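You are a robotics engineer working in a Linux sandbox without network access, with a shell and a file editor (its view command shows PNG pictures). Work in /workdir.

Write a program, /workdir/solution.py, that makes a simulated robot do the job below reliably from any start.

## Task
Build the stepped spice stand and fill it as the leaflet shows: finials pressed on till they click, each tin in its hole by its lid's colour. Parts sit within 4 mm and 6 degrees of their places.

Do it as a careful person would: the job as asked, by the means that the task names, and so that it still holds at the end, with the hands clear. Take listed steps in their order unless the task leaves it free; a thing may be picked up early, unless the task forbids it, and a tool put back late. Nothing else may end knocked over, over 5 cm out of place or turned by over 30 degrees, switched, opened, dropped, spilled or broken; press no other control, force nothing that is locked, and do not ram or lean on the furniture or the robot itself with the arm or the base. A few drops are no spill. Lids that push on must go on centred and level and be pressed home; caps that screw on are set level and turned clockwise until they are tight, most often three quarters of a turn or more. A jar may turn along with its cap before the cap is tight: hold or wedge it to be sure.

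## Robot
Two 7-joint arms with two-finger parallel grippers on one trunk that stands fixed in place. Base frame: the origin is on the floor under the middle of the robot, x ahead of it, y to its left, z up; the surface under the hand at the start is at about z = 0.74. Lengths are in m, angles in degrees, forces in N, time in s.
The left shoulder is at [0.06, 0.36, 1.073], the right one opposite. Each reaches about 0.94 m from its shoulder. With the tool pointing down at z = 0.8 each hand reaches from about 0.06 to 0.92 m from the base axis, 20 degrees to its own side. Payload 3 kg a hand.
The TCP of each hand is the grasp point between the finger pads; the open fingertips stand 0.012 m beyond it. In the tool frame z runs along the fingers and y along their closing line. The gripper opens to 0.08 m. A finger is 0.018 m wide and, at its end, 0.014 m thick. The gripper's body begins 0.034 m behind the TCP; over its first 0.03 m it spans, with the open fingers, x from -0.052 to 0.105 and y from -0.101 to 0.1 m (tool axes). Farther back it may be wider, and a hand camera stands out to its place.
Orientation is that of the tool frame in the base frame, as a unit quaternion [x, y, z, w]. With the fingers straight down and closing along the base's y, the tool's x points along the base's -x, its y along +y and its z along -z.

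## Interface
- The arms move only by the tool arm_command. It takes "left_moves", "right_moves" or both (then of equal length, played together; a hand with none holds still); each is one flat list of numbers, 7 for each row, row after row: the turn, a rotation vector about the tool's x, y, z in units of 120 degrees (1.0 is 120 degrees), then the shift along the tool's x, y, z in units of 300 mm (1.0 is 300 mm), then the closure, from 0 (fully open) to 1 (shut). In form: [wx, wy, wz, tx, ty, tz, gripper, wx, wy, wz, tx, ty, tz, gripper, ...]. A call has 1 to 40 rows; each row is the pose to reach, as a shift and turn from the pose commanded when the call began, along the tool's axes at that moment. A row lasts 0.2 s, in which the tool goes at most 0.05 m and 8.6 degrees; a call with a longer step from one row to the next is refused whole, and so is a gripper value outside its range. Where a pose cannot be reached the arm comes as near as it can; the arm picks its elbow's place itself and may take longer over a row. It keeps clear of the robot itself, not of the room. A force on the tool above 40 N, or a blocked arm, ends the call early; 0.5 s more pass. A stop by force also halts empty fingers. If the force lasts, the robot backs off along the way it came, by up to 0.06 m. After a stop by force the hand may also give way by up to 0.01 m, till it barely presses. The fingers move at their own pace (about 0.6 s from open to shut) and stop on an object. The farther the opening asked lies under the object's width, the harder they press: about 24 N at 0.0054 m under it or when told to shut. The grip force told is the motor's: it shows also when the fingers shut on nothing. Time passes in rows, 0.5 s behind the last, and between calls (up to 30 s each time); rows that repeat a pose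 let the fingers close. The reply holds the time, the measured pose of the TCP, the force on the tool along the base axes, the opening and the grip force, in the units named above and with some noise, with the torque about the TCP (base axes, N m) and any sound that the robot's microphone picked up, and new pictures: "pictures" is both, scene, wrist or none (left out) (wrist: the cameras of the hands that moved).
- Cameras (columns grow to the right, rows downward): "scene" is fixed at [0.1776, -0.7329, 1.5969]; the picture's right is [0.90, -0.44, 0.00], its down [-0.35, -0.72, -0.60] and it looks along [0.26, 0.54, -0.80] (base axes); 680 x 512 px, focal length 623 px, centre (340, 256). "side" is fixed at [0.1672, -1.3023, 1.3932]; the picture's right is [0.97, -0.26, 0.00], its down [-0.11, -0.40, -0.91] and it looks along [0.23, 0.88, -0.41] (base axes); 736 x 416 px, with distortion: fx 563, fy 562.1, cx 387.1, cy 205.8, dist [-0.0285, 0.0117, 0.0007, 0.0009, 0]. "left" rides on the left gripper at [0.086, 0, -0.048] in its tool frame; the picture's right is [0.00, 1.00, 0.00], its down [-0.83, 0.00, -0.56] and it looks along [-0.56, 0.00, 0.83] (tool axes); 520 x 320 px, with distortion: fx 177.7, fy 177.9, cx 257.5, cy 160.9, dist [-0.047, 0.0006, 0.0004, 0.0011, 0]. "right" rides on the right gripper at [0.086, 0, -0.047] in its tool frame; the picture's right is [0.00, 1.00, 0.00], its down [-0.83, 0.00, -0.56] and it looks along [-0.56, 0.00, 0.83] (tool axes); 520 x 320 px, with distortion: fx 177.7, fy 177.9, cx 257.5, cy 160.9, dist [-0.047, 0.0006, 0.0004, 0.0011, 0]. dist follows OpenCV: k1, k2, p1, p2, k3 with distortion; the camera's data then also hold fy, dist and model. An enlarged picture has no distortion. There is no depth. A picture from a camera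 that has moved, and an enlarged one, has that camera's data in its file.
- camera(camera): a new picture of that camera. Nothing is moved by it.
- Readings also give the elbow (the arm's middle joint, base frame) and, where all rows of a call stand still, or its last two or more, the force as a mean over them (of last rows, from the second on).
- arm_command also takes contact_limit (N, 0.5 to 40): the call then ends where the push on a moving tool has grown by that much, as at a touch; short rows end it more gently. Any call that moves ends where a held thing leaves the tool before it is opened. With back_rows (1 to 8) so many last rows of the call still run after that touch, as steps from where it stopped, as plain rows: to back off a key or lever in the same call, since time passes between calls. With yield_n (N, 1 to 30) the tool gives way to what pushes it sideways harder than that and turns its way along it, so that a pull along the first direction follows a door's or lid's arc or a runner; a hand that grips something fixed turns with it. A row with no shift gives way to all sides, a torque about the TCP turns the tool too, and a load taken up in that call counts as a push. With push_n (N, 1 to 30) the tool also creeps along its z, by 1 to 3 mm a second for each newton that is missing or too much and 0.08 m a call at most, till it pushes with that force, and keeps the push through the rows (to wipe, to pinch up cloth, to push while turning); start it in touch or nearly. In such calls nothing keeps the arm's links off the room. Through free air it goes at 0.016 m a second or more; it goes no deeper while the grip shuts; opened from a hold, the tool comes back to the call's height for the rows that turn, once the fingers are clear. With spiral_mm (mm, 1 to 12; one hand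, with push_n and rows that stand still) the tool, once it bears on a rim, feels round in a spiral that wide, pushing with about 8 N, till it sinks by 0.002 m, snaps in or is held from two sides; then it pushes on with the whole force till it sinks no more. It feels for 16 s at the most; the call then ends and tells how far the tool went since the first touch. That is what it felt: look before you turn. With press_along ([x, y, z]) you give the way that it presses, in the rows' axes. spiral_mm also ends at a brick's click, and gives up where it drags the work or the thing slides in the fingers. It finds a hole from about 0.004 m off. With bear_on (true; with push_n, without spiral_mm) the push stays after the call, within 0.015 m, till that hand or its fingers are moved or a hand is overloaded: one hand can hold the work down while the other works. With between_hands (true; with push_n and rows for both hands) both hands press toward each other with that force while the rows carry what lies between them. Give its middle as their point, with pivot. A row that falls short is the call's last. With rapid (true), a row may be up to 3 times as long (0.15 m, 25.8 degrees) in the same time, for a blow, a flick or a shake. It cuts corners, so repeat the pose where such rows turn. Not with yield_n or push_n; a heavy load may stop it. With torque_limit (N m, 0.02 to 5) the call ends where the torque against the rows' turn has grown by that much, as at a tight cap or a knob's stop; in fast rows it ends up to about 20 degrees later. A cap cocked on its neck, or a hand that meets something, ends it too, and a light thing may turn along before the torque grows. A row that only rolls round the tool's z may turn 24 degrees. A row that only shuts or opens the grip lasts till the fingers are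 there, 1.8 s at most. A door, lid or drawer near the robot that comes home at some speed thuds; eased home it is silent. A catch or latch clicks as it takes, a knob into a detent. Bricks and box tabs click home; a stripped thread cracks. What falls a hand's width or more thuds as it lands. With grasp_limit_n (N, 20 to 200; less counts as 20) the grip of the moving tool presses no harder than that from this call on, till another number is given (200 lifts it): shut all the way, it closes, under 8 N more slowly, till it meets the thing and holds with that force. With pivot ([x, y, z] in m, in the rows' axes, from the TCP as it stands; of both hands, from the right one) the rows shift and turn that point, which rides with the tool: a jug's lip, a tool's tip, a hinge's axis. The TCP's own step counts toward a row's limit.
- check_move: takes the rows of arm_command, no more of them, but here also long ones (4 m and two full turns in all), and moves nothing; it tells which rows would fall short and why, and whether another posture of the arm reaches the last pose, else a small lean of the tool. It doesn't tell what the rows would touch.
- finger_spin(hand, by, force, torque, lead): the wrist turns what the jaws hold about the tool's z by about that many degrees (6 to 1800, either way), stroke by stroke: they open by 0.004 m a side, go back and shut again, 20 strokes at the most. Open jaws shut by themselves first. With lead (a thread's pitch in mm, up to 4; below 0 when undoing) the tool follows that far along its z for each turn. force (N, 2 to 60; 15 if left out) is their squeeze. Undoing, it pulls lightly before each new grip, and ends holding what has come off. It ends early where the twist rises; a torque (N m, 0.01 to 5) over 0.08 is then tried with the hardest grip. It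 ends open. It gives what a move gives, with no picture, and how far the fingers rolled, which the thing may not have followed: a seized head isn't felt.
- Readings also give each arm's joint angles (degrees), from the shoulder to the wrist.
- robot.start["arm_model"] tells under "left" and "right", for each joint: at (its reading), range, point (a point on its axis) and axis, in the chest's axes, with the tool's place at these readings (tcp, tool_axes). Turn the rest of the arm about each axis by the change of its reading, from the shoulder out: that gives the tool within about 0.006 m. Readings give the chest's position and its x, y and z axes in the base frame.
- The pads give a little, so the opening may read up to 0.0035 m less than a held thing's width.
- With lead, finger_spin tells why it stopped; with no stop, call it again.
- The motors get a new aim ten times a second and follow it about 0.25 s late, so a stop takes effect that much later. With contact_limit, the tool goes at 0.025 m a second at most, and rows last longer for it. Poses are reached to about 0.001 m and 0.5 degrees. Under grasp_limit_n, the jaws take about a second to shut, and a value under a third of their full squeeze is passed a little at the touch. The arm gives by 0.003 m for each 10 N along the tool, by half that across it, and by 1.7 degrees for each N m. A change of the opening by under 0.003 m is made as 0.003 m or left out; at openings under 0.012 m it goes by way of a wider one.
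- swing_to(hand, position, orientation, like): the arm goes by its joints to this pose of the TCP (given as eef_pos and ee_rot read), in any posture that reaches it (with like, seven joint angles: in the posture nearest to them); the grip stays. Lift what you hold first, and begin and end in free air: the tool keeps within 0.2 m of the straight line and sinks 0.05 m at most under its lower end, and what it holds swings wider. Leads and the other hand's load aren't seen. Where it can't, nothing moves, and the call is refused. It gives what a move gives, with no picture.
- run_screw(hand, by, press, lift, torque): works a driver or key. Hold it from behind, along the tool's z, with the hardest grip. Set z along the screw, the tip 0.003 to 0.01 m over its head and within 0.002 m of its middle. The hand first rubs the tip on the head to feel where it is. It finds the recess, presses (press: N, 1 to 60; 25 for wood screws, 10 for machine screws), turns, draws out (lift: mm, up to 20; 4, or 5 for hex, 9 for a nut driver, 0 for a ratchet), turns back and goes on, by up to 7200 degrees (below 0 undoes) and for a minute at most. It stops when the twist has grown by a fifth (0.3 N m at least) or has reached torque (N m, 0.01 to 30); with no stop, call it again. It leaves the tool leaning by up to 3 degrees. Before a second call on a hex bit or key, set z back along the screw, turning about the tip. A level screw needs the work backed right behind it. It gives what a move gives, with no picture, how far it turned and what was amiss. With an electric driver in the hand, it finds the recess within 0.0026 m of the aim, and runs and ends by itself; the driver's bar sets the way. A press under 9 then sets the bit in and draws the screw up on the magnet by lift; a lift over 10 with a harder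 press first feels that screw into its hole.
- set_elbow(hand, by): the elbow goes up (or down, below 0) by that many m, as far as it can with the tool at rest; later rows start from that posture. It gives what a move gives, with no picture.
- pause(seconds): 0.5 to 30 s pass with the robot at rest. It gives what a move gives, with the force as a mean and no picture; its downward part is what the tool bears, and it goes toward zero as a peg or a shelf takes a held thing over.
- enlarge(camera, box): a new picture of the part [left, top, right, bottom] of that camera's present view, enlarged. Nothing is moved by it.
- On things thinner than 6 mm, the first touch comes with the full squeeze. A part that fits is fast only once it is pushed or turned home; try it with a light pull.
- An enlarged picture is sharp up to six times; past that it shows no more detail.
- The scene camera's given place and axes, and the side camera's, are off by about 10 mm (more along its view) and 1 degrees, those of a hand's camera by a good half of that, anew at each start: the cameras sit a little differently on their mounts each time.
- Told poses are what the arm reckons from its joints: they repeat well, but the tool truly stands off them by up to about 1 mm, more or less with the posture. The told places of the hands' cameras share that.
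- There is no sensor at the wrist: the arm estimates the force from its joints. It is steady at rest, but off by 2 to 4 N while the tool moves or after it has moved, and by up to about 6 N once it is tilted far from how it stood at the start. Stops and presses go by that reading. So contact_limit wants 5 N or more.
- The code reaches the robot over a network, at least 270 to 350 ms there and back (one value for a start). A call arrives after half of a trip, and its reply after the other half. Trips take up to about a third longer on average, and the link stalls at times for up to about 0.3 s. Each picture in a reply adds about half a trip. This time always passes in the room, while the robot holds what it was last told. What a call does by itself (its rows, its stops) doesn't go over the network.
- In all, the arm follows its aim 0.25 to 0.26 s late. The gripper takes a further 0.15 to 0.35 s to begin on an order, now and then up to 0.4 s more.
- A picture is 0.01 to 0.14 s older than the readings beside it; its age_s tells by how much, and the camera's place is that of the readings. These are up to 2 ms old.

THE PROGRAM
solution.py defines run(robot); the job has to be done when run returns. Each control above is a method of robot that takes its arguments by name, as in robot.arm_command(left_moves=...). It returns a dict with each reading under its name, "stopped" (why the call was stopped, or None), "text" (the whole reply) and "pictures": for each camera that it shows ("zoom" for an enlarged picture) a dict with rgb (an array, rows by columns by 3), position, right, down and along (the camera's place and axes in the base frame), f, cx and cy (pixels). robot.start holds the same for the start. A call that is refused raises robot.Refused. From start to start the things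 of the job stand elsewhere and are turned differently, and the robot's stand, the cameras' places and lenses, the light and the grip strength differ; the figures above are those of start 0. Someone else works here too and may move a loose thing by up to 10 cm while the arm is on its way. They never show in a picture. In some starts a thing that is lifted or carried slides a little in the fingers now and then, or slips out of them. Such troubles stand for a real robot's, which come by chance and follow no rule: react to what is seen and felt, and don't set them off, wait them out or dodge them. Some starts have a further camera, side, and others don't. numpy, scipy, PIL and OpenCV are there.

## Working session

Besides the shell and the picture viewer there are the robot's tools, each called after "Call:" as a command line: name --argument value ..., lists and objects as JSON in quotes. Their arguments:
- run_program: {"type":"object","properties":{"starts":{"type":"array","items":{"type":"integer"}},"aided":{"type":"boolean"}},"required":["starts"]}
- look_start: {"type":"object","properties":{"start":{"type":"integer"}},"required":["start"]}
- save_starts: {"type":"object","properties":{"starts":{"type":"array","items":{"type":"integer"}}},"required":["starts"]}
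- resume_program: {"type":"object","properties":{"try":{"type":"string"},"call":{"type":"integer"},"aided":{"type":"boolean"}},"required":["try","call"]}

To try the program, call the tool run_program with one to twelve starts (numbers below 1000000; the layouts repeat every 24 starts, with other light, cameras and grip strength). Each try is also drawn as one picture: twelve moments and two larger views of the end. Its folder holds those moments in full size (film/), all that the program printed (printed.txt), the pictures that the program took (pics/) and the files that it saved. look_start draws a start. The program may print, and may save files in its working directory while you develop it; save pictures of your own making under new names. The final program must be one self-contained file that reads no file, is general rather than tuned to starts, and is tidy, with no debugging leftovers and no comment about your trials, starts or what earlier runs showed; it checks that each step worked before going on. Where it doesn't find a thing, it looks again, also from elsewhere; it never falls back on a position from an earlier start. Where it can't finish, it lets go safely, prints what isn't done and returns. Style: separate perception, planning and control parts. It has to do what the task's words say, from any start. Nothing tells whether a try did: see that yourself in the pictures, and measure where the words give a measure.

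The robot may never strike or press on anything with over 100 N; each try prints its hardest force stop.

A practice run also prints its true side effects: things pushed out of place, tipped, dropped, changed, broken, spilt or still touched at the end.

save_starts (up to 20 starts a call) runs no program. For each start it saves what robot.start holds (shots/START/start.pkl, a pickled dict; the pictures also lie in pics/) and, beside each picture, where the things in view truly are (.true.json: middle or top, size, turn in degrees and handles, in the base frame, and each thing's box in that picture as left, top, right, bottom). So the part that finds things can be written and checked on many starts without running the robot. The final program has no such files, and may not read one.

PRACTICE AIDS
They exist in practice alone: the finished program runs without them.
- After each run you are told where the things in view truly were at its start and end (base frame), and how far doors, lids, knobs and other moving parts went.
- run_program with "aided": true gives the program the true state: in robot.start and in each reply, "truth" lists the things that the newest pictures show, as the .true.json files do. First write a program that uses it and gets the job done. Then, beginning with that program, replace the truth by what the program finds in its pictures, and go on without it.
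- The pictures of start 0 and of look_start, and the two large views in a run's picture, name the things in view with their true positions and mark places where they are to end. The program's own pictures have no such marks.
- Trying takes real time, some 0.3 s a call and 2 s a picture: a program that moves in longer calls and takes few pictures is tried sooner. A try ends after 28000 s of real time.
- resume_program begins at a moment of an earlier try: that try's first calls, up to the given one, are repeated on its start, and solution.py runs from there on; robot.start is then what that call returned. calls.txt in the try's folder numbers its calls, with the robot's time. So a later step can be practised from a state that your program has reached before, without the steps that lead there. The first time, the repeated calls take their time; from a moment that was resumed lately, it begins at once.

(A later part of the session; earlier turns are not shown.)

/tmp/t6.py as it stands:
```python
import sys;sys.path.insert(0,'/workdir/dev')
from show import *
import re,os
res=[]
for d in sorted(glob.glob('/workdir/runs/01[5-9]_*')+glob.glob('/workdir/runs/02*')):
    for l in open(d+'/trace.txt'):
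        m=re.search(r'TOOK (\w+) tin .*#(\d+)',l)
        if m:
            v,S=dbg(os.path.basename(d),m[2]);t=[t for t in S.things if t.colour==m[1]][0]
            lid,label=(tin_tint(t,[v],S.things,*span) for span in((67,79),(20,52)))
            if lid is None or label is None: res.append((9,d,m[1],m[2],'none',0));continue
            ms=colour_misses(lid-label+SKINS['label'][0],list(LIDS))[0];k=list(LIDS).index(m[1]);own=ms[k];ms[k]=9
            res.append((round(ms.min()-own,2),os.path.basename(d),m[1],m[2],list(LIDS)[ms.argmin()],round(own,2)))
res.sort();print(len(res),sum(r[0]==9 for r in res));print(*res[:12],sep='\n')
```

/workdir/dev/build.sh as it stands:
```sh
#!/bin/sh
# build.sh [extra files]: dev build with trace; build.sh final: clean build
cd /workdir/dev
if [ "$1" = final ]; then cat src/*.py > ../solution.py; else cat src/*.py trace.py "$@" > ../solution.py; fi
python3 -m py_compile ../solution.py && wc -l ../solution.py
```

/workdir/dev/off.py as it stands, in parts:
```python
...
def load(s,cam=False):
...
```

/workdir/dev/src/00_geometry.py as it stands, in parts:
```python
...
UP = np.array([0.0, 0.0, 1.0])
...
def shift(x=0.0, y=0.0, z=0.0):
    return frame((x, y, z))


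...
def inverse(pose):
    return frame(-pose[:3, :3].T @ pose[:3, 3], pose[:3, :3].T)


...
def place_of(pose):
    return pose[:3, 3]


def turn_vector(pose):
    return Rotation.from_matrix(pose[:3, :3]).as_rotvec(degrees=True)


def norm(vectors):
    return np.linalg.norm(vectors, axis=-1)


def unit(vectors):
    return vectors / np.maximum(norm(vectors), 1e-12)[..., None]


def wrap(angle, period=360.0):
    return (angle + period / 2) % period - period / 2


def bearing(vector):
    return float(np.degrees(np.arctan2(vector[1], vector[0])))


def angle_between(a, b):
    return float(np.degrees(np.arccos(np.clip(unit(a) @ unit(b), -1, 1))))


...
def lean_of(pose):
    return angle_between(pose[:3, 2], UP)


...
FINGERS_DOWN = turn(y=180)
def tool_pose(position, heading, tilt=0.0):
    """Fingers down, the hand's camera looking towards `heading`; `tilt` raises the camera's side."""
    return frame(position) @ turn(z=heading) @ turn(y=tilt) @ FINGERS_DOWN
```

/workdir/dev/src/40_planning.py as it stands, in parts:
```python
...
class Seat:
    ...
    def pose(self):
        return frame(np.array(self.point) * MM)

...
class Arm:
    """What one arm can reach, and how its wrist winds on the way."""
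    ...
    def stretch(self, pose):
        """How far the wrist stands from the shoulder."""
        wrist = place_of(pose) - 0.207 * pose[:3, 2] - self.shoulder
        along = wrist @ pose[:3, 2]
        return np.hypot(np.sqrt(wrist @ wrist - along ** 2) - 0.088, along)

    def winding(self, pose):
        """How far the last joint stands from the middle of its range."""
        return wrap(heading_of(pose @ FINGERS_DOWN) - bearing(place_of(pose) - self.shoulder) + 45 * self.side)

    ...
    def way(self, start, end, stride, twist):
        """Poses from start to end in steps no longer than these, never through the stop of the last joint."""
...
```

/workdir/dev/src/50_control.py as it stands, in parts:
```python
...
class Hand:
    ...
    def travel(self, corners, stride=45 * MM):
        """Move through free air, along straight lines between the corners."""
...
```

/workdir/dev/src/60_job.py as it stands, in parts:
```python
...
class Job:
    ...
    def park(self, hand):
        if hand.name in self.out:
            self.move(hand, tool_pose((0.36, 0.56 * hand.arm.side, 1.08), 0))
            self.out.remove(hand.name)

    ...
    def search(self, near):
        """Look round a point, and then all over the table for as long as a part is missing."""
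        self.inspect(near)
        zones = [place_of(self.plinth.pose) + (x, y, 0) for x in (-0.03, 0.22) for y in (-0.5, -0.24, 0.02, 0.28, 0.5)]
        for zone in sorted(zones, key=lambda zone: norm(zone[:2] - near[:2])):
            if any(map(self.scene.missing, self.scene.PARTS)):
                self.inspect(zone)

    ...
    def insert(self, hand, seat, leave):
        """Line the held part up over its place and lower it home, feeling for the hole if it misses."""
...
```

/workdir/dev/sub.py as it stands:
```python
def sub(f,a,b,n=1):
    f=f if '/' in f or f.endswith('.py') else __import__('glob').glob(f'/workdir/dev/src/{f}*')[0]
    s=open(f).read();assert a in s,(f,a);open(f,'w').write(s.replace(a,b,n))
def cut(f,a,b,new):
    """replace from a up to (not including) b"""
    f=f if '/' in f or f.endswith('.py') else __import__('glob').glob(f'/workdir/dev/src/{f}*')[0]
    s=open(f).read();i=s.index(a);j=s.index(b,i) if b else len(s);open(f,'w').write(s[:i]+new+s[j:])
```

Call:
resume_program --try "021_start30" --call 320

```text
start 30: the program ran to its end; ended at 734 s after 10 calls; force stops 0; side effects: none; picture: runs/024_start30/film.png
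truly, at the start (base frame, m): rack plinth middle [0.354, -0.156, 0.769], turned -91.0 degrees; stepped side middle [0.34, -0.356, 0.799], turned -91.0 degrees; stepped side middle [0.339, -0.406, 0.799], turned -91.0 degrees; riser block middle [0.524, -0.519, 0.769], turned 5.0 degrees; holed rail middle [0.487, -0.158, 0.756], turned -91.0 degrees; holed rail middle [0.573, -0.16, 0.756], turned -91.0 degrees; basil tin middle [0.509, 0.054, 0.792], turned -106.0 degrees; caraway tin middle [0.369, 0.144, 0.792], turned 152.0 degrees; chilli tin middle [0.432, 0.151, 0.792], turned -81.0 degrees; fennel tin middle [0.583, 0.09, 0.792], turned 170.0 degrees; juniper tin middle [0.271, 0.155, 0.792], turned 110.0 degrees; mace tin middle [0.441, 0.056, 0.792], turned -72.0 degrees; mustard tin middle [0.615, 0.207, 0.758], turned 1.0 degrees; nigella tin middle [0.305, 0.058, 0.792], turned -89.0 degrees; sesame tin middle [0.538, 0.152, 0.792], turned -26.0 degrees; sumac tin middle [0.382, 0.059, 0.792], turned 107.0 degrees
truly, at the end (base frame, m): rack plinth middle [0.354, -0.157, 0.769], turned -91.0 degrees; stepped side middle [0.352, -0.294, 0.807], turned -91.0 degrees; stepped side middle [0.356, -0.02, 0.807], turned -91.0 degrees; riser block middle [0.385, -0.157, 0.789], turned 89.0 degrees; holed rail middle [0.386, -0.158, 0.841], turned 89.0 degrees; holed rail middle [0.323, -0.156, 0.806], turned -91.0 degrees; basil tin middle [0.388, -0.057, 0.847], turned -152.0 degrees; caraway tin middle [0.388, -0.108, 0.847], turned 106.0 degrees; chilli tin middle [0.387, -0.159, 0.847], turned -97.0 degrees; fennel tin middle [0.386, -0.21, 0.847], turned 155.0 degrees; juniper tin middle [0.385, -0.261, 0.847], turned 64.0 degrees; mace tin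 middle [0.324, -0.054, 0.812], turned 167.0 degrees; mustard tin middle [0.324, -0.105, 0.812], turned 170.0 degrees; nigella tin middle [0.324, -0.156, 0.812], turned -135.0 degrees; sesame tin middle [0.324, -0.206, 0.812], turned -87.0 degrees; sumac tin middle [0.37, 0.053, 0.792], turned -172.0 degrees
left hand would fall short: row 1, 2, 3, 4, 5, 6, 7, 8, 9, 10 (row 1: joint 5, 6 at its end (1 is at the shoulder); short by 0.012 m and 1.0 degrees; another posture of the arm reaches the last pose)
{'stopped': None, 'left hand would fall short': 'row 1, 2, 3, 4, 5, 6, 7, 8, 9, 10 (row 1: joint 5, 6 at its end (1 is at the shoulder); short by 0.012 m and 1.0 degrees; another posture of the arm reaches the last pose)', 'pictures': {}}
left hand would fall short: row 1, 2 (row 1: joint 5, 6 at its end (1 is at the shoulder); short by 0.192 m and 1.0 degrees; another posture of the arm reaches the last pose)
t: 734.1
left_eef_pos: [0.4499, 0.3, 1.1204]
left_ee_rot: [-0.001, 1.0, 0.0, 0.0]
left_wrist_force: [-0.3, -0.9, -0.6]
left_wrist_torque: [0.06, 0.04, 0.01]
left_gripper_width: 0.0486
left_grip_force: 0.0
left_joint angles: [9.3, -29.1, -0.5, 140.3, -0.2, 68.8, 9.1]
left_elbow: [-0.0199, 0.3738, 1.3891]
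right_eef_pos: [0.36, -0.5599, 1.0791]
right_ee_rot: [0.002, 1.0, 0.001, 0.0]
right_wrist_force: [1.7, -1.0, 0.3]
right_wrist_torque: [0.21, 0.18, 0.12]
right_gripper_width: 0.0422
right_grip_force: 0.2
right_joint angles: [106.5, 41.9, -144.7, 149.0, 24.5, 69.2, -54.8]
right_elbow: [0.0602, -0.192, 1.3529]
chest position: [0.0002, 0.0001, 1.073]
chest axes: [[1.0, 0.0, 0.0], [0.0, 1.0, 0.0], [0.0, 0.0, 1.0]]
```

```bash
cd /workdir; cat runs/024_start30/trace.txt | sed -E 's/  +/ /g; s/F \[[^]]*\]//' | cut -c1-320
```

```text
 721.9 c1 pau r 1 [0 0 0] {'seconds': 0.5} -> [ 360. -559.9 1079.1]  w 0.0422 0.1 q [106, 42, -145, 149, 24, 69, -55]
 723.7 c2 arm l 2 [ -5.4 0.3 -39.6] -> [368.2 54.1 868.9]  w 0.0486 0.1 q [48, 23, -9, 120, -162, -33, 114] left hand out of reach, approached as far as the arm can: row 1 (row 1: joint 5, 6 at its end (1 is at the shoulder); short by 0.012 m and 1.0 degrees)
 724.8 c3 arm l 2 [ -5.8 0.6 -39.6] -> [367.1 54.3 876.8]  w 0.0486 0.1 q [48, 21, -9, 121, -162, -33, 114] left hand out of reach, approached as far as the arm can: row 1 (row 1: joint 5, 6 at its end (1 is at the shoulder); short by 0.012 m and 1.0 degrees)
 725.9 c4 arm l 2 [ -6.2 1.1 -39.5] -> [365.7 55. 885.4]  w 0.0486 0.0 q [48, 20, -10, 122, -163, -33, 114] left hand out of reach, approached as far as the arm can: row 1 (row 1: joint 5, 6 at its end (1 is at the shoulder); short by 0.012 m and 1.0 degrees)
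 727.0 c5 arm l 2 [ -6.2 1.4 -39.5] -> [365. 56.4 893.1]  w 0.0486 0.0 q [49, 18, -10, 122, -163, -33, 114] left hand out of reach, approached as far as the arm can: row 1 (row 1: joint 5, 6 at its end (1 is at the shoulder); short by 0.012 m and 1.0 degrees)
 728.1 c6 arm l 2 [ -6.7 1.9 -39.4] -> [363.5 56.6 897.1]  w 0.0486 0.1 q [49, 17, -10, 123, -163, -33, 115] left hand out of reach, approached as far as the arm can: row 1 (row 1: joint 5, 6 at its end (1 is at the shoulder); short by 0.016 m and 0.0 degrees)
 729.1 c7 arm l 2 [ -6.7 2. -39.4] -> [363.5 56.9 900.2]  w 0.0486 0.2 q [49, 16, -10, 123, -163, -33, 115] left hand out of reach, approached as far as the arm can: row 1 (row 1: joint 5, 6 at its end (1 is at the shoulder); short by 0.016 m and 0.0 degrees)
 734.1 c8 swi l 1 [0 0 0] {'hand': 'left', 'position': [0.45, 0.3, 1.12], 'orientation': [0.0, 1.0, 0.0, 6.123233995736766e-17], 'like': [17.5, -0.9, 6.3, 131.2, 0.1, 49.7, 23.7]} -> [ 449.9 300. 1120.4]  w 0.0486 0.0 q [9, -29, 0, 140, 0, 69, 9]
```

```bash
cd /workdir/dev; cat > e8.py <<'E'

def bend(arm,pose):
    z=pose[:3,2];w=place_of(pose)-0.207*z-arm.shoulder
    w=w-0.088*unit(w-(w@z)*z);r=norm(w)
    out=unit(w*(1,1,0));slope=np.arcsin(w[2]/r)-np.arccos(np.clip((0.3928**2+r*r-0.3266**2)/(2*0.3928*r),-1,1))-np.radians(12.1)
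    f=np.cos(slope)*out+np.sin(slope)*UP;n=np.sin(slope)*out-np.cos(slope)*UP
    return np.degrees(np.arcsin(z@n)),angle_between(f,z)
def run(robot):
    j=Job(robot);rng=np.random.default_rng(1);res=[]
    h=j.hands['left'];arm=h.arm
    print(bend(arm,h.pose))
    while len(res)<500:
        a=tool_pose((rng.uniform(.22,.72),rng.uniform(-.3,.5),.778),rng.uniform(-180,180),-45)
        b=tool_pose(place_of(a)+(rng.uniform(-.12,.12),rng.uniform(-.12,.12),.04),rng.uniform(-180,180),-45)
        c=tool_pose(place_of(b)+(0,0,.04),rng.uniform(-180,180),0);e=tool_pose((.42,-.1,.95),-90,0)
        if max(map(arm.effort,(a,b,c)))>2.5: continue
        up=lambda p,z:shift(z=z-p[2,3])@p
        P=[h.pose];marks=[]
        for k in (up(a,.86),a,up(a,.86),up(b,.86),b,up(b,.87),c,e):
            P+=arm.way(P[-1],k,.15,28);marks.append(len(P)-1)
        if len(P)>41: continue
        rows=[float(n) for p in P[1:] for s in [inverse(h.pose)@p] for n in (*turn_vector(s)/120,*place_of(s)/.3,0)]
        try: d=robot.check_move(left_moves=rows)
        except robot.Refused as x: print(x);res.append(None);continue
        res.append((P,marks,[bend(arm,p) for p in P],d['text']))
    pickle.dump(res,open('res.pkl','wb'))
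E
./build.sh e8.py
```

```text
1854 ../solution.py
```

Call:
run_program --starts '[0]'

```text
start 0: the program ran to its end; ended at 169 s after 500 calls; force stops 0; side effects: none; picture: runs/025_start0/film.png
truly, at the start (base frame, m): rack plinth middle [0.407, -0.065, 0.769], turned -92.0 degrees; stepped side middle [0.392, -0.265, 0.799], turned -92.0 degrees; stepped side middle [0.391, -0.315, 0.799], turned -92.0 degrees; riser block middle [0.448, -0.472, 0.768], turned -71.0 degrees; holed rail middle [0.54, -0.069, 0.756], turned -92.0 degrees; holed rail middle [0.643, -0.068, 0.756], turned -99.0 degrees; basil tin middle [0.564, 0.144, 0.792], turned -107.0 degrees; caraway tin middle [0.43, 0.214, 0.792], turned -90.0 degrees; chilli tin middle [0.499, 0.225, 0.792], turned -1.0 degrees; fennel tin middle [0.663, 0.122, 0.792], turned -6.0 degrees; juniper tin middle [0.362, 0.216, 0.792], turned -90.0 degrees; mace tin middle [0.496, 0.146, 0.792], turned -73.0 degrees; mustard tin middle [0.651, 0.238, 0.792], turned -158.0 degrees; nigella tin middle [0.33, 0.156, 0.792], turned -135.0 degrees; sesame tin middle [0.566, 0.211, 0.792], turned -73.0 degrees; sumac tin middle [0.388, 0.147, 0.792], turned 82.0 degrees
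truly, at the end (base frame, m): rack plinth middle [0.407, -0.065, 0.769], turned -92.0 degrees; stepped side middle [0.392, -0.265, 0.799], turned -92.0 degrees; stepped side middle [0.391, -0.315, 0.799], turned -92.0 degrees; riser block middle [0.448, -0.472, 0.768], turned -71.0 degrees; holed rail middle [0.54, -0.069, 0.756], turned -92.0 degrees; holed rail middle [0.643, -0.068, 0.756], turned -99.0 degrees; basil tin middle [0.564, 0.144, 0.792], turned -107.0 degrees; caraway tin middle [0.43, 0.214, 0.792], turned -90.0 degrees; chilli tin middle [0.499, 0.225, 0.792], turned -1.0 degrees; fennel tin middle [0.663, 0.122, 0.792], turned -6.0 degrees; juniper tin middle [0.362, 0.216, 0.792], turned -90.0 degrees; mace tin middle [0.496, 0.146, 0.792], turned -73.0 degrees; mustard tin middle [0.651, 0.238, 0.792], turned -158.0 degrees; nigella tin middle [0.33, 0.156, 0.792], turned -135.0 degrees; sesame tin middle [0.566, 0.211, 0.792], turned -73.0 degrees; sumac tin middle [0.388, 0.147, 0.792], turned 82.0 degrees
(np.float64(58.44443515227726), 58.44443515227726)
```

```bash
cd /workdir; python3 - <<'E'
import pickle,re,numpy as np,collections
R=[r for r in pickle.load(open('runs/025_start0/res.pkl','rb')) if r]
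print(len(R),collections.Counter(re.sub(r'[0-9.]+','#',r[3])[:60] if 'short' not in r[3] else 'short' for r in R))
rows=[]
for P,m,b,t in R:
    b=np.array(b);bad='short' in t
    rows.append((b[:,0].min(),min(b[m[1],0],b[m[4],0]),bad,b[:,1].min()))
rows=np.array(rows)
for c in (0,1,3):
  print('col',c)
  for lo in range(-50,50,7):
    k=(rows[:,c]>=lo)&(rows[:,c]<lo+7)
    if k.any(): print(lo,k.sum(),rows[k,2].sum())
for P,m,b,t in [r for r in R if 'short' in r[3] and np.array(r[2])[:,0].min()>0][:15]:
    print(m,re.search(r'\(row.*',t).group(0)[:110],np.array(b)[:,0].round().astype(int)[m])
E
```

```text
500 Counter({'every row is in reach': 290, 'short': 210})
col 0
-50 32 18.0
-43 35 12.0
-36 29 9.0
-29 48 12.0
-22 54 17.0
-15 35 9.0
-8 25 3.0
-1 26 8.0
6 27 10.0
13 31 12.0
20 53 31.0
27 37 23.0
34 15 8.0
41 2 1.0
col 1
-50 32 18.0
-43 35 12.0
-36 29 9.0
-29 48 12.0
-22 54 17.0
-15 34 8.0
-8 26 4.0
-1 26 8.0
6 26 9.0
13 20 7.0
20 25 13.0
27 17 8.0
34 19 8.0
41 15 11.0
48 10 5.0
col 3
-1 63 22.0
6 117 49.0
13 102 43.0
20 92 38.0
27 70 32.0
34 39 16.0
41 17 10.0
[8, 9, 10, 15, 16, 17, 27, 35] (row 29: joint 4 at its end (1 is at the shoulder); short by 0.085 m and 27.0 degrees; another posture of the  [70 58 70 54 48 55 20 47]
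[10, 11, 12, 14, 15, 16, 21, 24] (row 9: joint 2, 7 at its end (1 is at the shoulder); short by 0.005 m and 28.0 degrees; another posture of th [86 79 86 84 84 84 30 47]
[4, 5, 6, 17, 18, 19, 22, 26] (row 21: joint 7 at its end (1 is at the shoulder); short by 0.0 m and 41.0 degrees; another posture of the ar [26 22 26 65 64 65 36 47]
[3, 4, 5, 13, 14, 15, 18, 21] (row 18: the arm would meet the other arm; short by 0.004 m and 22.0 degrees; another posture of the arm reach [35 32 35 27 25 27 52 47]
[10, 11, 12, 13, 14, 15, 26, 31] (row 9: joint 2, 7 at its end (1 is at the shoulder); short by 0.003 m and 25.0 degrees; another posture of th [80 72 80 82 79 83 25 47]
[7, 8, 9, 14, 15, 16, 19, 23] (row 12: joint 2, 7 at its end (1 is at the shoulder); short by 0.001 m and 46.0 degrees; another posture of t [40 36 40 84 86 83 32 47]
[6, 7, 8, 14, 15, 16, 26, 29] (row 12: the arm would meet the robot's body; short by 0.003 m and 45.0 degrees; another posture of the arm re [10  3 10 75 69 76 20 47]
[5, 6, 7, 13, 14, 15, 21, 23] (row 19: the arm would meet the other arm; short by 0.002 m and 18.0 degrees; another posture of the arm reach [11  6 11 14 11 14 54 47]
[10, 11, 12, 24, 25, 26, 32, 34] (row 8: the arm would meet the robot's body; short by 0.009 m and 61.0 degrees; another posture of the arm rea [78 70 78 44 41 45 24 47]
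[12, 13, 14, 16, 17, 18, 26, 28] (row 9: the arm would meet the robot's body; short by 0.008 m and 61.0 degrees; another posture of the arm rea [77 71 77 76 73 76 26 47]
[8, 9, 10, 13, 14, 15, 18, 21] (row 8: joint 2, 7 at its end (1 is at the shoulder); short by 0.002 m and 24.0 degrees; another posture of th [85 82 85 61 58 62 25 47]
[11, 12, 13, 27, 28, 29, 35, 37] (row 9: the arm would meet the robot's body; short by 0.006 m and 45.0 degrees; another posture of the arm rea [81 73 81 48 44 49 24 47]
[5, 6, 7, 11, 12, 13, 15, 18] (row 5: the arm would meet the other arm; short by 0.08 m and 7.0 degrees; another posture of the arm reaches  [51 49 51  9  6  9 58 47]
[9, 10, 11, 18, 19, 20, 23, 26] (row 8: joint 2, 7 at its end (1 is at the shoulder); short by 0.003 m and 32.0 degrees; another posture of th [83 85 83  5  2  5 38 47]
[9, 10, 11, 16, 17, 18, 21, 23] (row 9: joint 2, 7 at its end (1 is at the shoulder); short by 0.006 m and 45.0 degrees; another posture of th [75 76 75 11  7 12 28 47]
```

```bash
cd /workdir/dev; cat src/00* src/10* src/20* src/30* src/40* > /tmp/lib.py; python3 - <<'E'
import pickle,re,numpy as np,collections,sys
sys.path.insert(0,'/tmp');from lib import *
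R=[r for r in pickle.load(open('../runs/025_start0/res.pkl','rb')) if r]
arm=Arm('left',(0,0,1.073))
C=collections.defaultdict(list)
for P,m,b,t in R:
    if 'short' in t:
        k,why=re.search(r'\(row (\d+): ([^;(]*)',t).groups();k=int(k);p=P[k]
        C[why].append((np.searchsorted(m,k),arm.winding(p),b[k][0],arm.stretch(p)*1e3,lean_of(p@FINGERS_DOWN),np.array(b)[:k+1,0].min(),*(place_of(p)*1e3)))
np.set_printoptions(suppress=True,linewidth=200)
for w,v in sorted(C.items(),key=lambda x:-len(x[1])):
    v=np.array(v);print(w,len(v),'legs',np.bincount(v[:,0].astype(int),minlength=8));
    if len(v)>4: print(np.percentile(v[:,1:],[10,50,90],axis=0).round())
E
```

```text
joint 2, 7 at its end  94 legs [48  4  0 38  0  0  4  0]
[[-141.   64.  431.   33.  -25.  339.  -86.  860.]
 [-117.   75.  557.   41.   58.  461.  126.  860.]
 [ -87.   83.  640.   45.   58.  610.  360.  891.]]
the arm would meet the other arm 35 legs [ 6  0  0 16  0  0 13  0]
[[ -78.   24.  493.    0.  -36.  221. -260.  858.]
 [  -2.   47.  618.   30.   -9.  463. -167.  860.]
 [ 124.   65.  652.   45.   44.  637.  -71.  866.]]
the arm would meet the robot's body 24 legs [13  1  0  7  0  0  3  0]
[[-108.  -61.  183.   12.  -63.  235.  -73.  859.]
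 [ -87.   55.  416.   34.   11.  323.   58.  860.]
 [  55.   73.  469.   45.   58.  377.  287.  908.]]
joint 7 at its end  18 legs [ 3  0  0  1  0  0 14  0]
[[-123.   16.  308.    0.  -49.  320. -178.  858.]
 [-107.   31.  459.    7.  -17.  435.   75.  860.]
 [ -77.   54.  640.   45.   38.  652.  197.  862.]]
joint 6 at its end  12 legs [5 0 0 7 0 0 0 0]
[[ 34. -51. 252.  40. -51. 441.  76. 860.]
 [ 46. -45. 274.  45. -45. 497. 312. 860.]
 [ 56. -36. 348.  45. -36. 546. 463. 860.]]
joint 4, 6 at its end  8 legs [6 1 0 1 0 0 0 0]
[[ 61. -49. 174.  42. -49. 358. 158. 835.]
 [ 71. -45. 195.  45. -45. 391. 340. 860.]
 [ 79. -37. 220.  45. -37. 420. 449. 860.]]
joint 5, 6 at its end  6 legs [0 0 0 5 0 0 1 0]
[[ 101.    9.  279.   19.  -52.  324. -108.  860.]
 [ 109.   20.  405.   41.  -46.  452.  140.  860.]
 [ 130.   26.  469.   45.  -35.  545.  321.  860.]]
joint 5 at its end  5 legs [0 5 0 0 0 0 0 0]
[[ 39. -75. 258.  45. -75. 324. 105. 778.]
 [ 44. -71. 260.  45. -71. 406. 242. 778.]
 [ 46. -71. 280.  45. -71. 436. 296. 778.]]
joint 4 at its end  4 legs [0 0 0 3 0 0 0 1]
joint 3, 6 at its end  1 legs [0 0 0 1 0 0 0 0]
joint 5, 6, 7 at its end  1 legs [0 0 0 0 0 0 1 0]
joint 2, 4 at its end  1 legs [1 0 0 0 0 0 0 0]
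joint 6, 7 at its end  1 legs [0 0 0 0 0 0 1 0]
```

```bash
cd /workdir/dev; cat > /tmp/k.py <<'E'
import pickle,re,numpy as np,collections,sys
sys.path.insert(0,'/tmp');from lib import *
R=[r for r in pickle.load(open('../runs/025_start0/res.pkl','rb')) if r]
arm=Arm('left',(0,0,1.073))
def wrist(arm,pose):
    z=pose[:3,2];hub=place_of(pose)-0.207*z-arm.shoulder;f=unit(hub*(1,1,0))
    for _ in range(3):
        u=unit(f-(f@z)*z);w=hub-0.088*u;r=norm(w);out=unit(w*(1,1,0))
        slope=np.arcsin(w[2]/r)-np.arccos(np.clip((0.3928**2+r*r-0.3266**2)/(2*0.3928*r),-1,1))-np.radians(12.1)
        f=np.cos(slope)*out+np.sin(slope)*UP
    n=np.sin(slope)*out-np.cos(slope)*UP
    q7=wrap(bearing([-pose[:3,0]@u,-np.cross(-z,u)@pose[:3,0]])+45*arm.side)
    return r*1e3,np.degrees(np.arctan2(z@np.cross(f,n),z@n)),angle_between(f,z),q7
if __name__=='__main__':
  print(wrist(arm,R[0][0][0]),arm.winding(R[0][0][0]))
  C=collections.defaultdict(list);ok=[]
  for P,m,b,t in R:
    if 'short' in t:
        k,why=re.search(r'\(row (\d+): ([^;(]*)',t).groups();k=int(k);p=P[k]
        C[why].append((*wrist(arm,p),arm.winding(p)))
    else: ok+=[wrist(arm,p) for p in P]
  np.set_printoptions(suppress=True,linewidth=200)
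  for w,v in sorted(C.items(),key=lambda x:-len(x[1])):
    v=np.array(v)
    if len(v)>4: print(w,len(v));print(np.percentile(v,[10,50,90],axis=0).round())
  print('ok');print(np.percentile(ok,[0,1,5,50,95,99,100],axis=0).round())
E
python3 /tmp/k.py
```

```text
(np.float64(490.0997871686856), np.float64(0.0), 58.45559227513801, 49.976153033335436) 49.976153033335436
joint 2, 7 at its end  94
[[ 431.  -19.   69. -138. -141.]
 [ 559.   -1.   82. -118. -117.]
 [ 642.   14.   96.  -94.  -87.]]
the arm would meet the other arm 35
[[496. -32.  36. -99. -78.]
 [619.  -0.  56. -12.  -2.]
 [655.  55.  80. 167. 124.]]
the arm would meet the robot's body 24
[[ 253.  -21.   24. -140. -108.]
 [ 416.    9.   60.  -98.  -87.]
 [ 471.  148.   75.  -78.   55.]]
joint 7 at its end  18
[[ 316.  -32.   21. -129. -123.]
 [ 459.   -3.   32. -119. -107.]
 [ 641.    0.   65.  -92.  -77.]]
joint 6 at its end  12
[[ 336. -164.   14. -160.   34.]
 [ 364.  149.   18. -137.   46.]
 [ 438.  177.   21. -105.   56.]]
joint 4, 6 at its end  8
[[ 235.   29.   21. -164.   61.]
 [ 265.  137.   28. -161.   71.]
 [ 314.  143.   35. -141.   79.]]
joint 5, 6 at its end  6
[[ 303.   26.   29. -164.  101.]
 [ 425.   60.   41.  127.  109.]
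 [ 483.   71.   53.  169.  130.]]
joint 5 at its end  5
[[ 288. -179.   36. -135.   39.]
 [ 295. -172.   39. -135.   44.]
 [ 321.   38.   39. -133.   46.]]
ok
[[ 177. -180.    1. -180.]
 [ 243. -161.    8. -177.]
 [ 294. -106.   14. -161.]
 [ 472.   -0.   43.    0.]
 [ 605.  101.   75.  162.]
 [ 652.  161.   88.  177.]
 [ 697.  180.  106.  180.]]
```

```bash
cd /workdir/dev; python3 - <<'E'
from sub import *
sub('e8.py',"    print(bend(arm,h.pose))\n","    j.park(j.hands['right']);h.travel([tool_pose((.42,-.05,.95),-90)])\n")
sub('e8.py',"        rows=[float(n) for p in P[1:] for s in [inverse(h.pose)@p] for n in (*turn_vector(s)/120,*place_of(s)/.3,0)]\n",
"""        rows=[];last=np.zeros(3)
        for p in P[1:]:
            s=inverse(h.pose)@p;v=turn_vector(s);last=min((v,v-360*unit(v)),key=lambda x:norm(x-last));rows+=[float(n) for n in (*last/120,*place_of(s)/.3,0)]
""")
sub('e8.py',"<500","<700")
E
./build.sh e8.py
```

```text
1856 ../solution.py
```

Call:
run_program --starts '[0]'

```text
start 0: the program ran to its end; ended at 244 s after 702 calls; force stops 0; side effects: none; picture: runs/026_start0/film.png
truly, at the start (base frame, m): rack plinth middle [0.407, -0.065, 0.769], turned -92.0 degrees; stepped side middle [0.392, -0.265, 0.799], turned -92.0 degrees; stepped side middle [0.391, -0.315, 0.799], turned -92.0 degrees; riser block middle [0.448, -0.472, 0.768], turned -71.0 degrees; holed rail middle [0.54, -0.069, 0.756], turned -92.0 degrees; holed rail middle [0.643, -0.068, 0.756], turned -99.0 degrees; basil tin middle [0.564, 0.144, 0.792], turned -107.0 degrees; caraway tin middle [0.43, 0.214, 0.792], turned -90.0 degrees; chilli tin middle [0.499, 0.225, 0.792], turned -1.0 degrees; fennel tin middle [0.663, 0.122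, 0.792], turned -6.0 degrees; juniper tin middle [0.362, 0.216, 0.792], turned -90.0 degrees; mace tin middle [0.496, 0.146, 0.792], turned -73.0 degrees; mustard tin middle [0.651, 0.238, 0.792], turned -158.0 degrees; nigella tin middle [0.33, 0.156, 0.792], turned -135.0 degrees; sesame tin middle [0.566, 0.211, 0.792], turned -73.0 degrees; sumac tin middle [0.388, 0.147, 0.792], turned 82.0 degrees
truly, at the end (base frame, m): rack plinth middle [0.407, -0.065, 0.769], turned -92.0 degrees; stepped side middle [0.392, -0.265, 0.799], turned -92.0 degrees; stepped side middle [0.391, -0.315, 0.799], turned -92.0 degrees; riser block middle [0.448, -0.472, 0.768], turned -71.0 degrees; holed rail middle [0.54, -0.069, 0.756], turned -92.0 degrees; holed rail middle [0.643, -0.068, 0.756], turned -99.0 degrees; basil tin middle [0.564, 0.144, 0.792], turned -107.0 degrees; caraway tin middle [0.43, 0.214, 0.792], turned -90.0 degrees; chilli tin middle [0.499, 0.225, 0.792], turned -1.0 degrees; fennel tin middle [0.663, 0.122, 0.792], turned -6.0 degrees; juniper tin middle [0.362, 0.216, 0.792], turned -90.0 degrees; mace tin middle [0.496, 0.146, 0.792], turned -73.0 degrees; mustard tin middle [0.651, 0.238, 0.792], turned -158.0 degrees; nigella tin middle [0.33, 0.156, 0.792], turned -135.0 degrees; sesame tin middle [0.566, 0.211, 0.792], turned -73.0 degrees; sumac tin middle [0.388, 0.147, 0.792], turned 82.0 degrees
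```

```bash
cd /workdir/dev; sed -i 's/025_start0/026_start0/' /tmp/k.py; python3 /tmp/k.py; cat > /tmp/k2.py <<'E'
from k import *
rows=[]
for P,m,b,t in R:
    b=np.array(b);W=np.array([wrist(arm,p) for p in P]);e=[m[1],m[4]]
    rows.append(('short' in t,b[:,0].min(),b[e,0].min(),abs(W[:,1]).max(),abs(W[e,3]).max(),W[:,0].min()))
rows=np.array(rows);print(len(rows),rows[:,0].sum())
for c,name,bins in ((1,'minbend',range(-56,50,8)),(2,'end bend',range(-56,50,8)),(3,'max q5',range(0,181,15)),(4,'end q7',range(0,181,15)),(5,'r',range(150,500,30))):
    print(name,[(lo,int(k.sum()),int(rows[k,0].sum())) for lo,hi in zip(bins,bins[1:]) for k in [(rows[:,c]>=lo)&(rows[:,c]<hi)] if k.any()])
E
python3 /tmp/k2.py
```

```text
(np.float64(465.35241268929104), np.float64(-0.17302836369411018), 44.66109706548818, 3.424277055033258) 3.5699603325547287
the arm would meet the robot's body 13
[[ 226. -129.   16. -161.   42.]
 [ 265.  150.   25. -149.   57.]
 [ 409.  173.   37. -130.   75.]]
the arm would meet the other arm 13
[[502.   0.  30. -67.  37.]
 [556.  36.  49. 131. 100.]
 [615.  62.  70. 159. 130.]]
joint 5, 6 at its end  7
[[ 280.    0.   25. -173.   66.]
 [ 342.   51.   50. -161.  127.]
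 [ 401.   63.   53.  150.  137.]]
joint 2, 7 at its end  5
[[422.  52.  39. 166. 112.]
 [481.  57.  47. 170. 115.]
 [519.  68.  50. 174. 125.]]
joint 4 at its end  5
[[155. -50.  18. -84. -56.]
 [169.  -0.  24.  35.  46.]
 [181.  59.  28. 130. 100.]]
joint 5 at its end  5
[[ 267. -179.   36. -135.   37.]
 [ 295. -171.   39. -135.   44.]
 [ 321.   39.   41. -134.   46.]]
ok
[[ 177. -180.    1. -180.]
 [ 239. -168.    7. -176.]
 [ 290. -108.   14. -157.]
 [ 465.   -0.   44.  -19.]
 [ 622.  107.   81.  158.]
 [ 665.  168.   94.  176.]
 [ 697.  180.  108.  180.]]
700 56.0
minbend [(-56, 40, 2), (-48, 46, 4), (-40, 65, 7), (-32, 67, 1), (-24, 85, 5), (-16, 50, 2), (-8, 40, 2), (0, 38, 3), (8, 46, 3), (16, 73, 2), (24, 62, 2), (32, 32, 0), (40, 2, 0)]
end bend [(-56, 40, 2), (-48, 46, 4), (-40, 65, 7), (-32, 67, 1), (-24, 85, 5), (-16, 49, 1), (-8, 41, 3), (0, 37, 2), (8, 46, 4), (16, 31, 1), (24, 34, 1), (32, 27, 0), (40, 24, 2)]
max q5 [(0, 15, 0), (15, 22, 0), (30, 41, 2), (45, 68, 1), (60, 68, 6), (75, 57, 2), (90, 59, 2), (105, 75, 2), (120, 47, 1), (135, 45, 3), (150, 37, 5), (165, 166, 32)]
end q7 [(45, 1, 0), (60, 2, 0), (75, 23, 0), (90, 40, 2), (105, 63, 0), (120, 81, 5), (135, 110, 12), (150, 142, 18), (165, 238, 19)]
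r [(150, 4, 3), (180, 15, 2), (210, 49, 16), (240, 48, 5), (270, 52, 8), (300, 60, 0), (330, 84, 3), (360, 81, 3), (390, 72, 3), (420, 90, 2), (450, 143, 9)]
```

```bash
cd /workdir
W=250 dev/tr 27 | grep -v -E "sight|INSERTED" | sed -n '1,60p'
```

```text
 64.5 c38 SURVEY {} [-3.83 -5.57 -9.05 0.37 0.3 0.03] [4.6 -6.87 -8.57 0.63 -0.1 -0.68] cpu 68
 64.5 c38 TAKE stepped side left 4.0 [12. 0. 66.] at [400.21 -290.49 799.38] lean 0 0 0
 76.6 c42 TOOK stepped side moved [-1.43 -1.08 -0.2 -0.01 -0.09 -0.05] cr 0.82 #20
 93.0 c50 SEATED left side True [0.45 -0.3 -0.02 0.01 -0. 0.06] 0.64 #23 cpu 69
 93.0 c50 TAKE stepped side right 2.0 [12. 0. 66.] at [399.1 -242.23 797.46] lean 0 0 1
 107.2 c55 TOOK stepped side moved [1.18 1.4 1.49 -0.1 -0.07 -0.07] cr 0.84 #24
 117.5 c61 FELT right side [1.2 -0.21 10.65 -0.02 -0.32 0.01] -> [1.01 0.03 0.8 -0.02 -0.09 0.13]
 121.7 c64 SEATED right side True [1.08 -0.17 0.26 -0.12 -0.2 -0.33] 0.75 #27 cpu 69
 121.7 c64 TAKE riser block right 1.7 [0. 0. 23.] at [570.64 -388.18 768.81] lean 0 -6 91
 133.1 c69 TOOK riser block moved [-0.66 -0.28 0.26 0.15 -0. -0.16] cr 1.0 #28
 152.6 c78 FELT riser [0.16 0.31 14.15 -0.07 0.14 0.19] -> [-2.29 -0.49 0.26 0.26 0.14 0.51]
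 156.4 c82 SEATED riser True [0.1 0.21 0.06 0.1 -0.08 0.49] 0.93 #34 cpu 70
 156.4 c82 TAKE holed rail right 2.2 [0. 0. 14.2] at [540.5 -40.19 755.42] lean 0 -180 1
 169.0 c87 TOOK holed rail moved [0.76 0.01 0.87 0.19 -0.17 0.01] cr 0.95 #36
 190.6 c99 SEATED front rail True [0.41 0.43 0.26 -0.03 0.13 0.04] 0.96 #42 cpu 71
 190.6 c99 TAKE holed rail right 2.0 [0. 0. 14.2] at [626.18 -39.34 755.58] lean 0 1 1
 195.5 c102 TROUBLE take the holed rail isn't where it was
 205.0 c108 INSPECT [0.63 -0.04] gone [] new [('holed rail', [568.0, -25.0, 756.0], 0)] missing {} #45
 205.0 c108 TAKE holed rail right 2.8 [0. 0. 14.2] at [567.64 -24.98 756.17] lean 0 -177 1
 221.8 c114 TOOK holed rail moved [0.04 -1.37 -0.09 0.17 0.14 -0.12] cr 0.97 #48
 242.1 c126 SEATED back rail True [0.09 0.48 0.27 -0.05 -0.01 0.13] 0.93 #54 cpu 74
 242.1 c126 TAKE finial right 2.2 [0. 0. 17.] at [536.7 -220.16 763.11] lean 0 105 136
 254.5 c130 TOOK finial moved [-0.64 -0.73 0.59 0.02 -0.07 -0.01] cr 0.95 #56
 270.9 c137 FELT front left finial [-0. 0.41 8.97 0.36 0.06 -0.] -> [-2.44 0.25 0.08 0.12 -0.22 -0.]
 274.7 c140 SEATED front left finial True [-0.1 0.45 0.91 -0.03 -0.1 -0.] 0.89 #59 cpu 75
 274.7 c140 TAKE finial right 1.5 [0. 0. 17.] at [506.53 -301.78 763.47] lean 0 45 46
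 285.6 c144 TOOK finial moved [-0.04 -0.77 -0.11 -0.05 -0.04 -0.01] cr 0.91 #60
 299.0 c152 SEATED front right finial True [0.19 0.35 0.96 -0.07 0.22 -0.] 0.79 #63 cpu 76
 299.0 c152 TAKE finial right 2.4 [0. 0. 17.] at [659.83 -272.86 763.37] lean 0 60 91
 308.9 c156 TOOK finial moved [0.85 0.3 0.56 -0.02 0.02 -0.] cr 0.97 #64
 323.9 c164 SEATED back left finial True [0.02 0.68 0.22 0.1 0.01 -0.] 0.96 #67 cpu 77
 323.9 c164 TROUBLE bring no way to take the back right finial
 338.1 c170 INSPECT [0.46 -0.18] gone ['finial'] new [('finial', [620.0, -251.0, 764.0], 0)] missing {} #69
 338.1 c170 TAKE finial right 1.7 [0. 0. 17.] at [620.41 -251.43 763.68] lean 0 60 61
 348.3 c174 TOOK finial moved [-0.6 -1.46 0.11 -0. -0. -0.] cr 0.96 #72
 361.3 c182 SEATED back right finial True [0.42 0.64 1.64 -0.06 -0.12 -0.] 0.87 #75 cpu 82
 370.5 c186 PRESSED True
 370.5 c187 SEATED back right finial True [-0.08 -0.02 1.37 -0.07 -0.15 -0.] 0.89 #76 cpu 83
 370.5 c187 TAKE green tin right 1.3 [0. 0. 59.] at [563.64 155.06 792.42] lean 0 45 91
 380.3 c191 TOOK green tin moved [0.25 1. -0.27 -0.27 0.2 -0.2] cr 0.79 [-0.49 -0.78 4.24] #77
 397.9 c200 SEATED green tin True [1.13 -0.08 -0.53 -0.39 -0.06 -0.] 0.82 #80 cpu 83
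 397.9 c200 TAKE brown tin right 1.4 [0. 0. 59.] at [419.95 238.96 792.72] lean 0 105 91
 406.8 c204 TOOK brown tin moved [-0.23 0.79 -0.97 -0.06 -0.21 -0.3] cr 0.83 [0.34 -0.32 4.03] #81
 423.4 c212 SEATED brown tin True [1. 0.94 -0.44 -0.3 -0.04 -0.] 0.82 #84 cpu 84
 423.4 c212 TAKE red tin left 4.7 [0. 0. 65.] at [489.72 342.84 757.8] lean 90 92 -59
 439.6 c217 TOOK red tin moved [0.1 -0.88 -1.58 0.1 0.49 -0.] cr 0.84 [1.06 -0.19 4.22] #85
 454.6 c222 SETDOWN
 454.6 c222 TAKE red tin left 1.6 [0. 0. 59.] at [481.13 246.28 792.2] lean 0 -59 -89
 463.9 c226 TOOK red tin moved [0.41 1.1 -1.38 0.22 -0.06 -0.17] cr 0.87 [0.98 -0.17 4.36] #86
 480.6 c234 SEATED red tin True [-0.04 1.07 -0.4 0.59 0.18 -0.] 0.88 #89 cpu 85
 480.6 c234 TAKE teal tin left 1.5 [0. 0. 59.] at [624.27 173.6 792.56] lean 0 -60 -90
 491.7 c238 TOOK teal tin moved [0.07 -0.51 -1.07 0.08 0.36 -0.05] cr 0.74 [-0.79 -0.12 4.54] #90
 509.3 c246 SEATED teal tin True [0.19 0.87 -0.11 0.62 0.01 -0.] 0.89 #93 cpu 86
 509.3 c246 TAKE blue tin left 3.0 [0. 0. 59.] at [326.36 292.04 780.56] lean 0 -60 -90
 521.5 c250 TOOK blue tin moved [0.28 -0.18 -0.77 0. -0.05 0.04] cr 0.82 [-0.22 0.5 4.16] #94
 540.6 c259 SEATED blue tin True [-0.24 0.17 0.05 0.29 -0.03 -0.] 0.89 #97 cpu 87
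 540.6 c259 TAKE orange tin left 2.8 [0. 0. 77.] at [488.55 172.32 792.38] lean 0 -75 -29
 553.9 c263 TOOK orange tin moved [0.13 -0.48 -1.18 0.05 0.36 0.74] cr 0.89 [0.6 -0.64 4.62] #98
 570.4 c271 SEATED orange tin True [-0.08 0.49 -0.56 0.21 0.05 -0.] 0.81 #101 cpu 90
 570.4 c271 TAKE yellow tin left 5.2 [0. 0. 77.] at [623.82 240.6 792.05] lean 0 -60 -44
```

```bash
cd /workdir; grep -h SURVEY runs/018*/trace.txt runs/021*/trace.txt | sed -E 's/\[.*\]//' | tr '\n' ';'; cat dev/show.py dev/t6.py; nproc; uptime
```

```text
  64.7 c38 SURVEY {}  cpu 25;  64.1 c38 SURVEY {}  cpu 24;  62.3 c38 SURVEY {}  cpu 24;  63.1 c38 SURVEY {}  cpu 26;  64.6 c38 SURVEY {}  cpu 22;  68.3 c38 SURVEY {}  cpu 22;  65.7 c38 SURVEY {}  cpu 23;  62.0 c38 SURVEY {}  cpu 23;  64.5 c38 SURVEY {}  cpu 68;  65.1 c38 SURVEY {}  cpu 67;  66.2 c38 SURVEY {}  cpu 69;  66.7 c38 SURVEY {}  cpu 68;  65.3 c38 SURVEY {}  cpu 71;  67.1 c38 SURVEY {}  cpu 74;  64.9 c38 SURVEY {}  cpu 66;  67.7 c38 SURVEY {}  cpu 75;"""show.py run ids... : overlay of saved beliefs"""
from off import *
SH={s.name:s for s in(PLINTH,SIDE,RISER,RAIL,FINIAL,TIN,LEAFLET)}
def rundir(r): return sorted(glob.glob(f'/workdir/runs/{r}' if '_' in str(r) else f'/workdir/runs/*_start{r}'))[-1]
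def dbg(r,i):
    d=pickle.load(open(glob.glob(f'{rundir(r)}/dbg/{int(i):03d}_*')[0],'rb'))
    v=View.__new__(View);v.rgb=cv2.imdecode(d['jpg'],1);v.focal,v.centre,v.tool=d['f'],d['c'],d['tool'];v.eye=Eye(d['mount'],d['cor']);v.gripper=gripper(v.tool,d['opening'],False)
    S=Scene();S.things=[Thing(SH[n],p,c) for n,p,c,_ in d['things']];S.stand=[t for t,q in zip(S.things,d['things']) if q[3]]
    if d['mat']: S.mat=Thing(Shape('mat','mat',180,boxes=d['mat'][0]/MM),d['mat'][1])
    return v,S
if __name__=='__main__':
    ims=[];r=sys.argv[1];args=sys.argv[2:]
    for a in args:
        if ':' in a: r,a=a.split(':')
        v,S=dbg(r,a.rstrip('r'));im=draw(v,[] if a.endswith('r') else S.things,1.5 if len(args)<5 else 1);cv2.putText(im,f'{r}:{a}',(4,14),0,.5,(255,255,0));ims.append(im)
    mont(ims,2 if len(args)<5 else 3,'/tmp/a.png')
from off import *
for s in ([int(a) for a in sys.argv[1:]] or STARTS):
    eyes,V=cload(s);th=true_things(truth(s));P=[t for t in th if t.shape is PLINTH][0]
    views=V['right','zone']+V['left','zone']+V['right','over']+V['right','leaf'][:1]
    t0=time.time();S=Scene();mid,half=P.middle[:2]+(.12,-.04),(.32,.52)
    S.mat=find_mat(views,mid,half);tv=TopView(views,mid,half)
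    print(s,end=' ')
    for sh,n in S.KIT.items():
        tv=TopView(views,mid,half,S.loose(LEAFLET)) if sh is RAIL else tv;S.find(sh,tv);o=[]
        for t in S.loose(sh):
            d,u=min([(norm(t.middle-u.middle),u) for u in th if u.shape is sh]+[(1,t)],key=lambda q:q[0])
            o.append(('' if d<.003 or d==1 else f'!{d*1e3:.0f}')+('F' if (sh is TIN and angle_between(t.pose[:3,2],u.pose[:3,2])>60 or sh.period==360 and pose_gap(t.pose,u.pose)[1]>20) else ''))
            t.true=u
        print('|',S.missing(sh),''.join(o),end=' ')
    S.name_tins(views)
    print('| col',sum(t.colour==t.true.colour for t in S.loose(TIN)),[read_leaflet(l,views)==list(LIDS) for l in S.loose(LEAFLET)],f'{time.time()-t0:.0f}s')
2
 11:47:35 up  4:30,  0 users,  load average: 0.13, 0.14, 2.41
```

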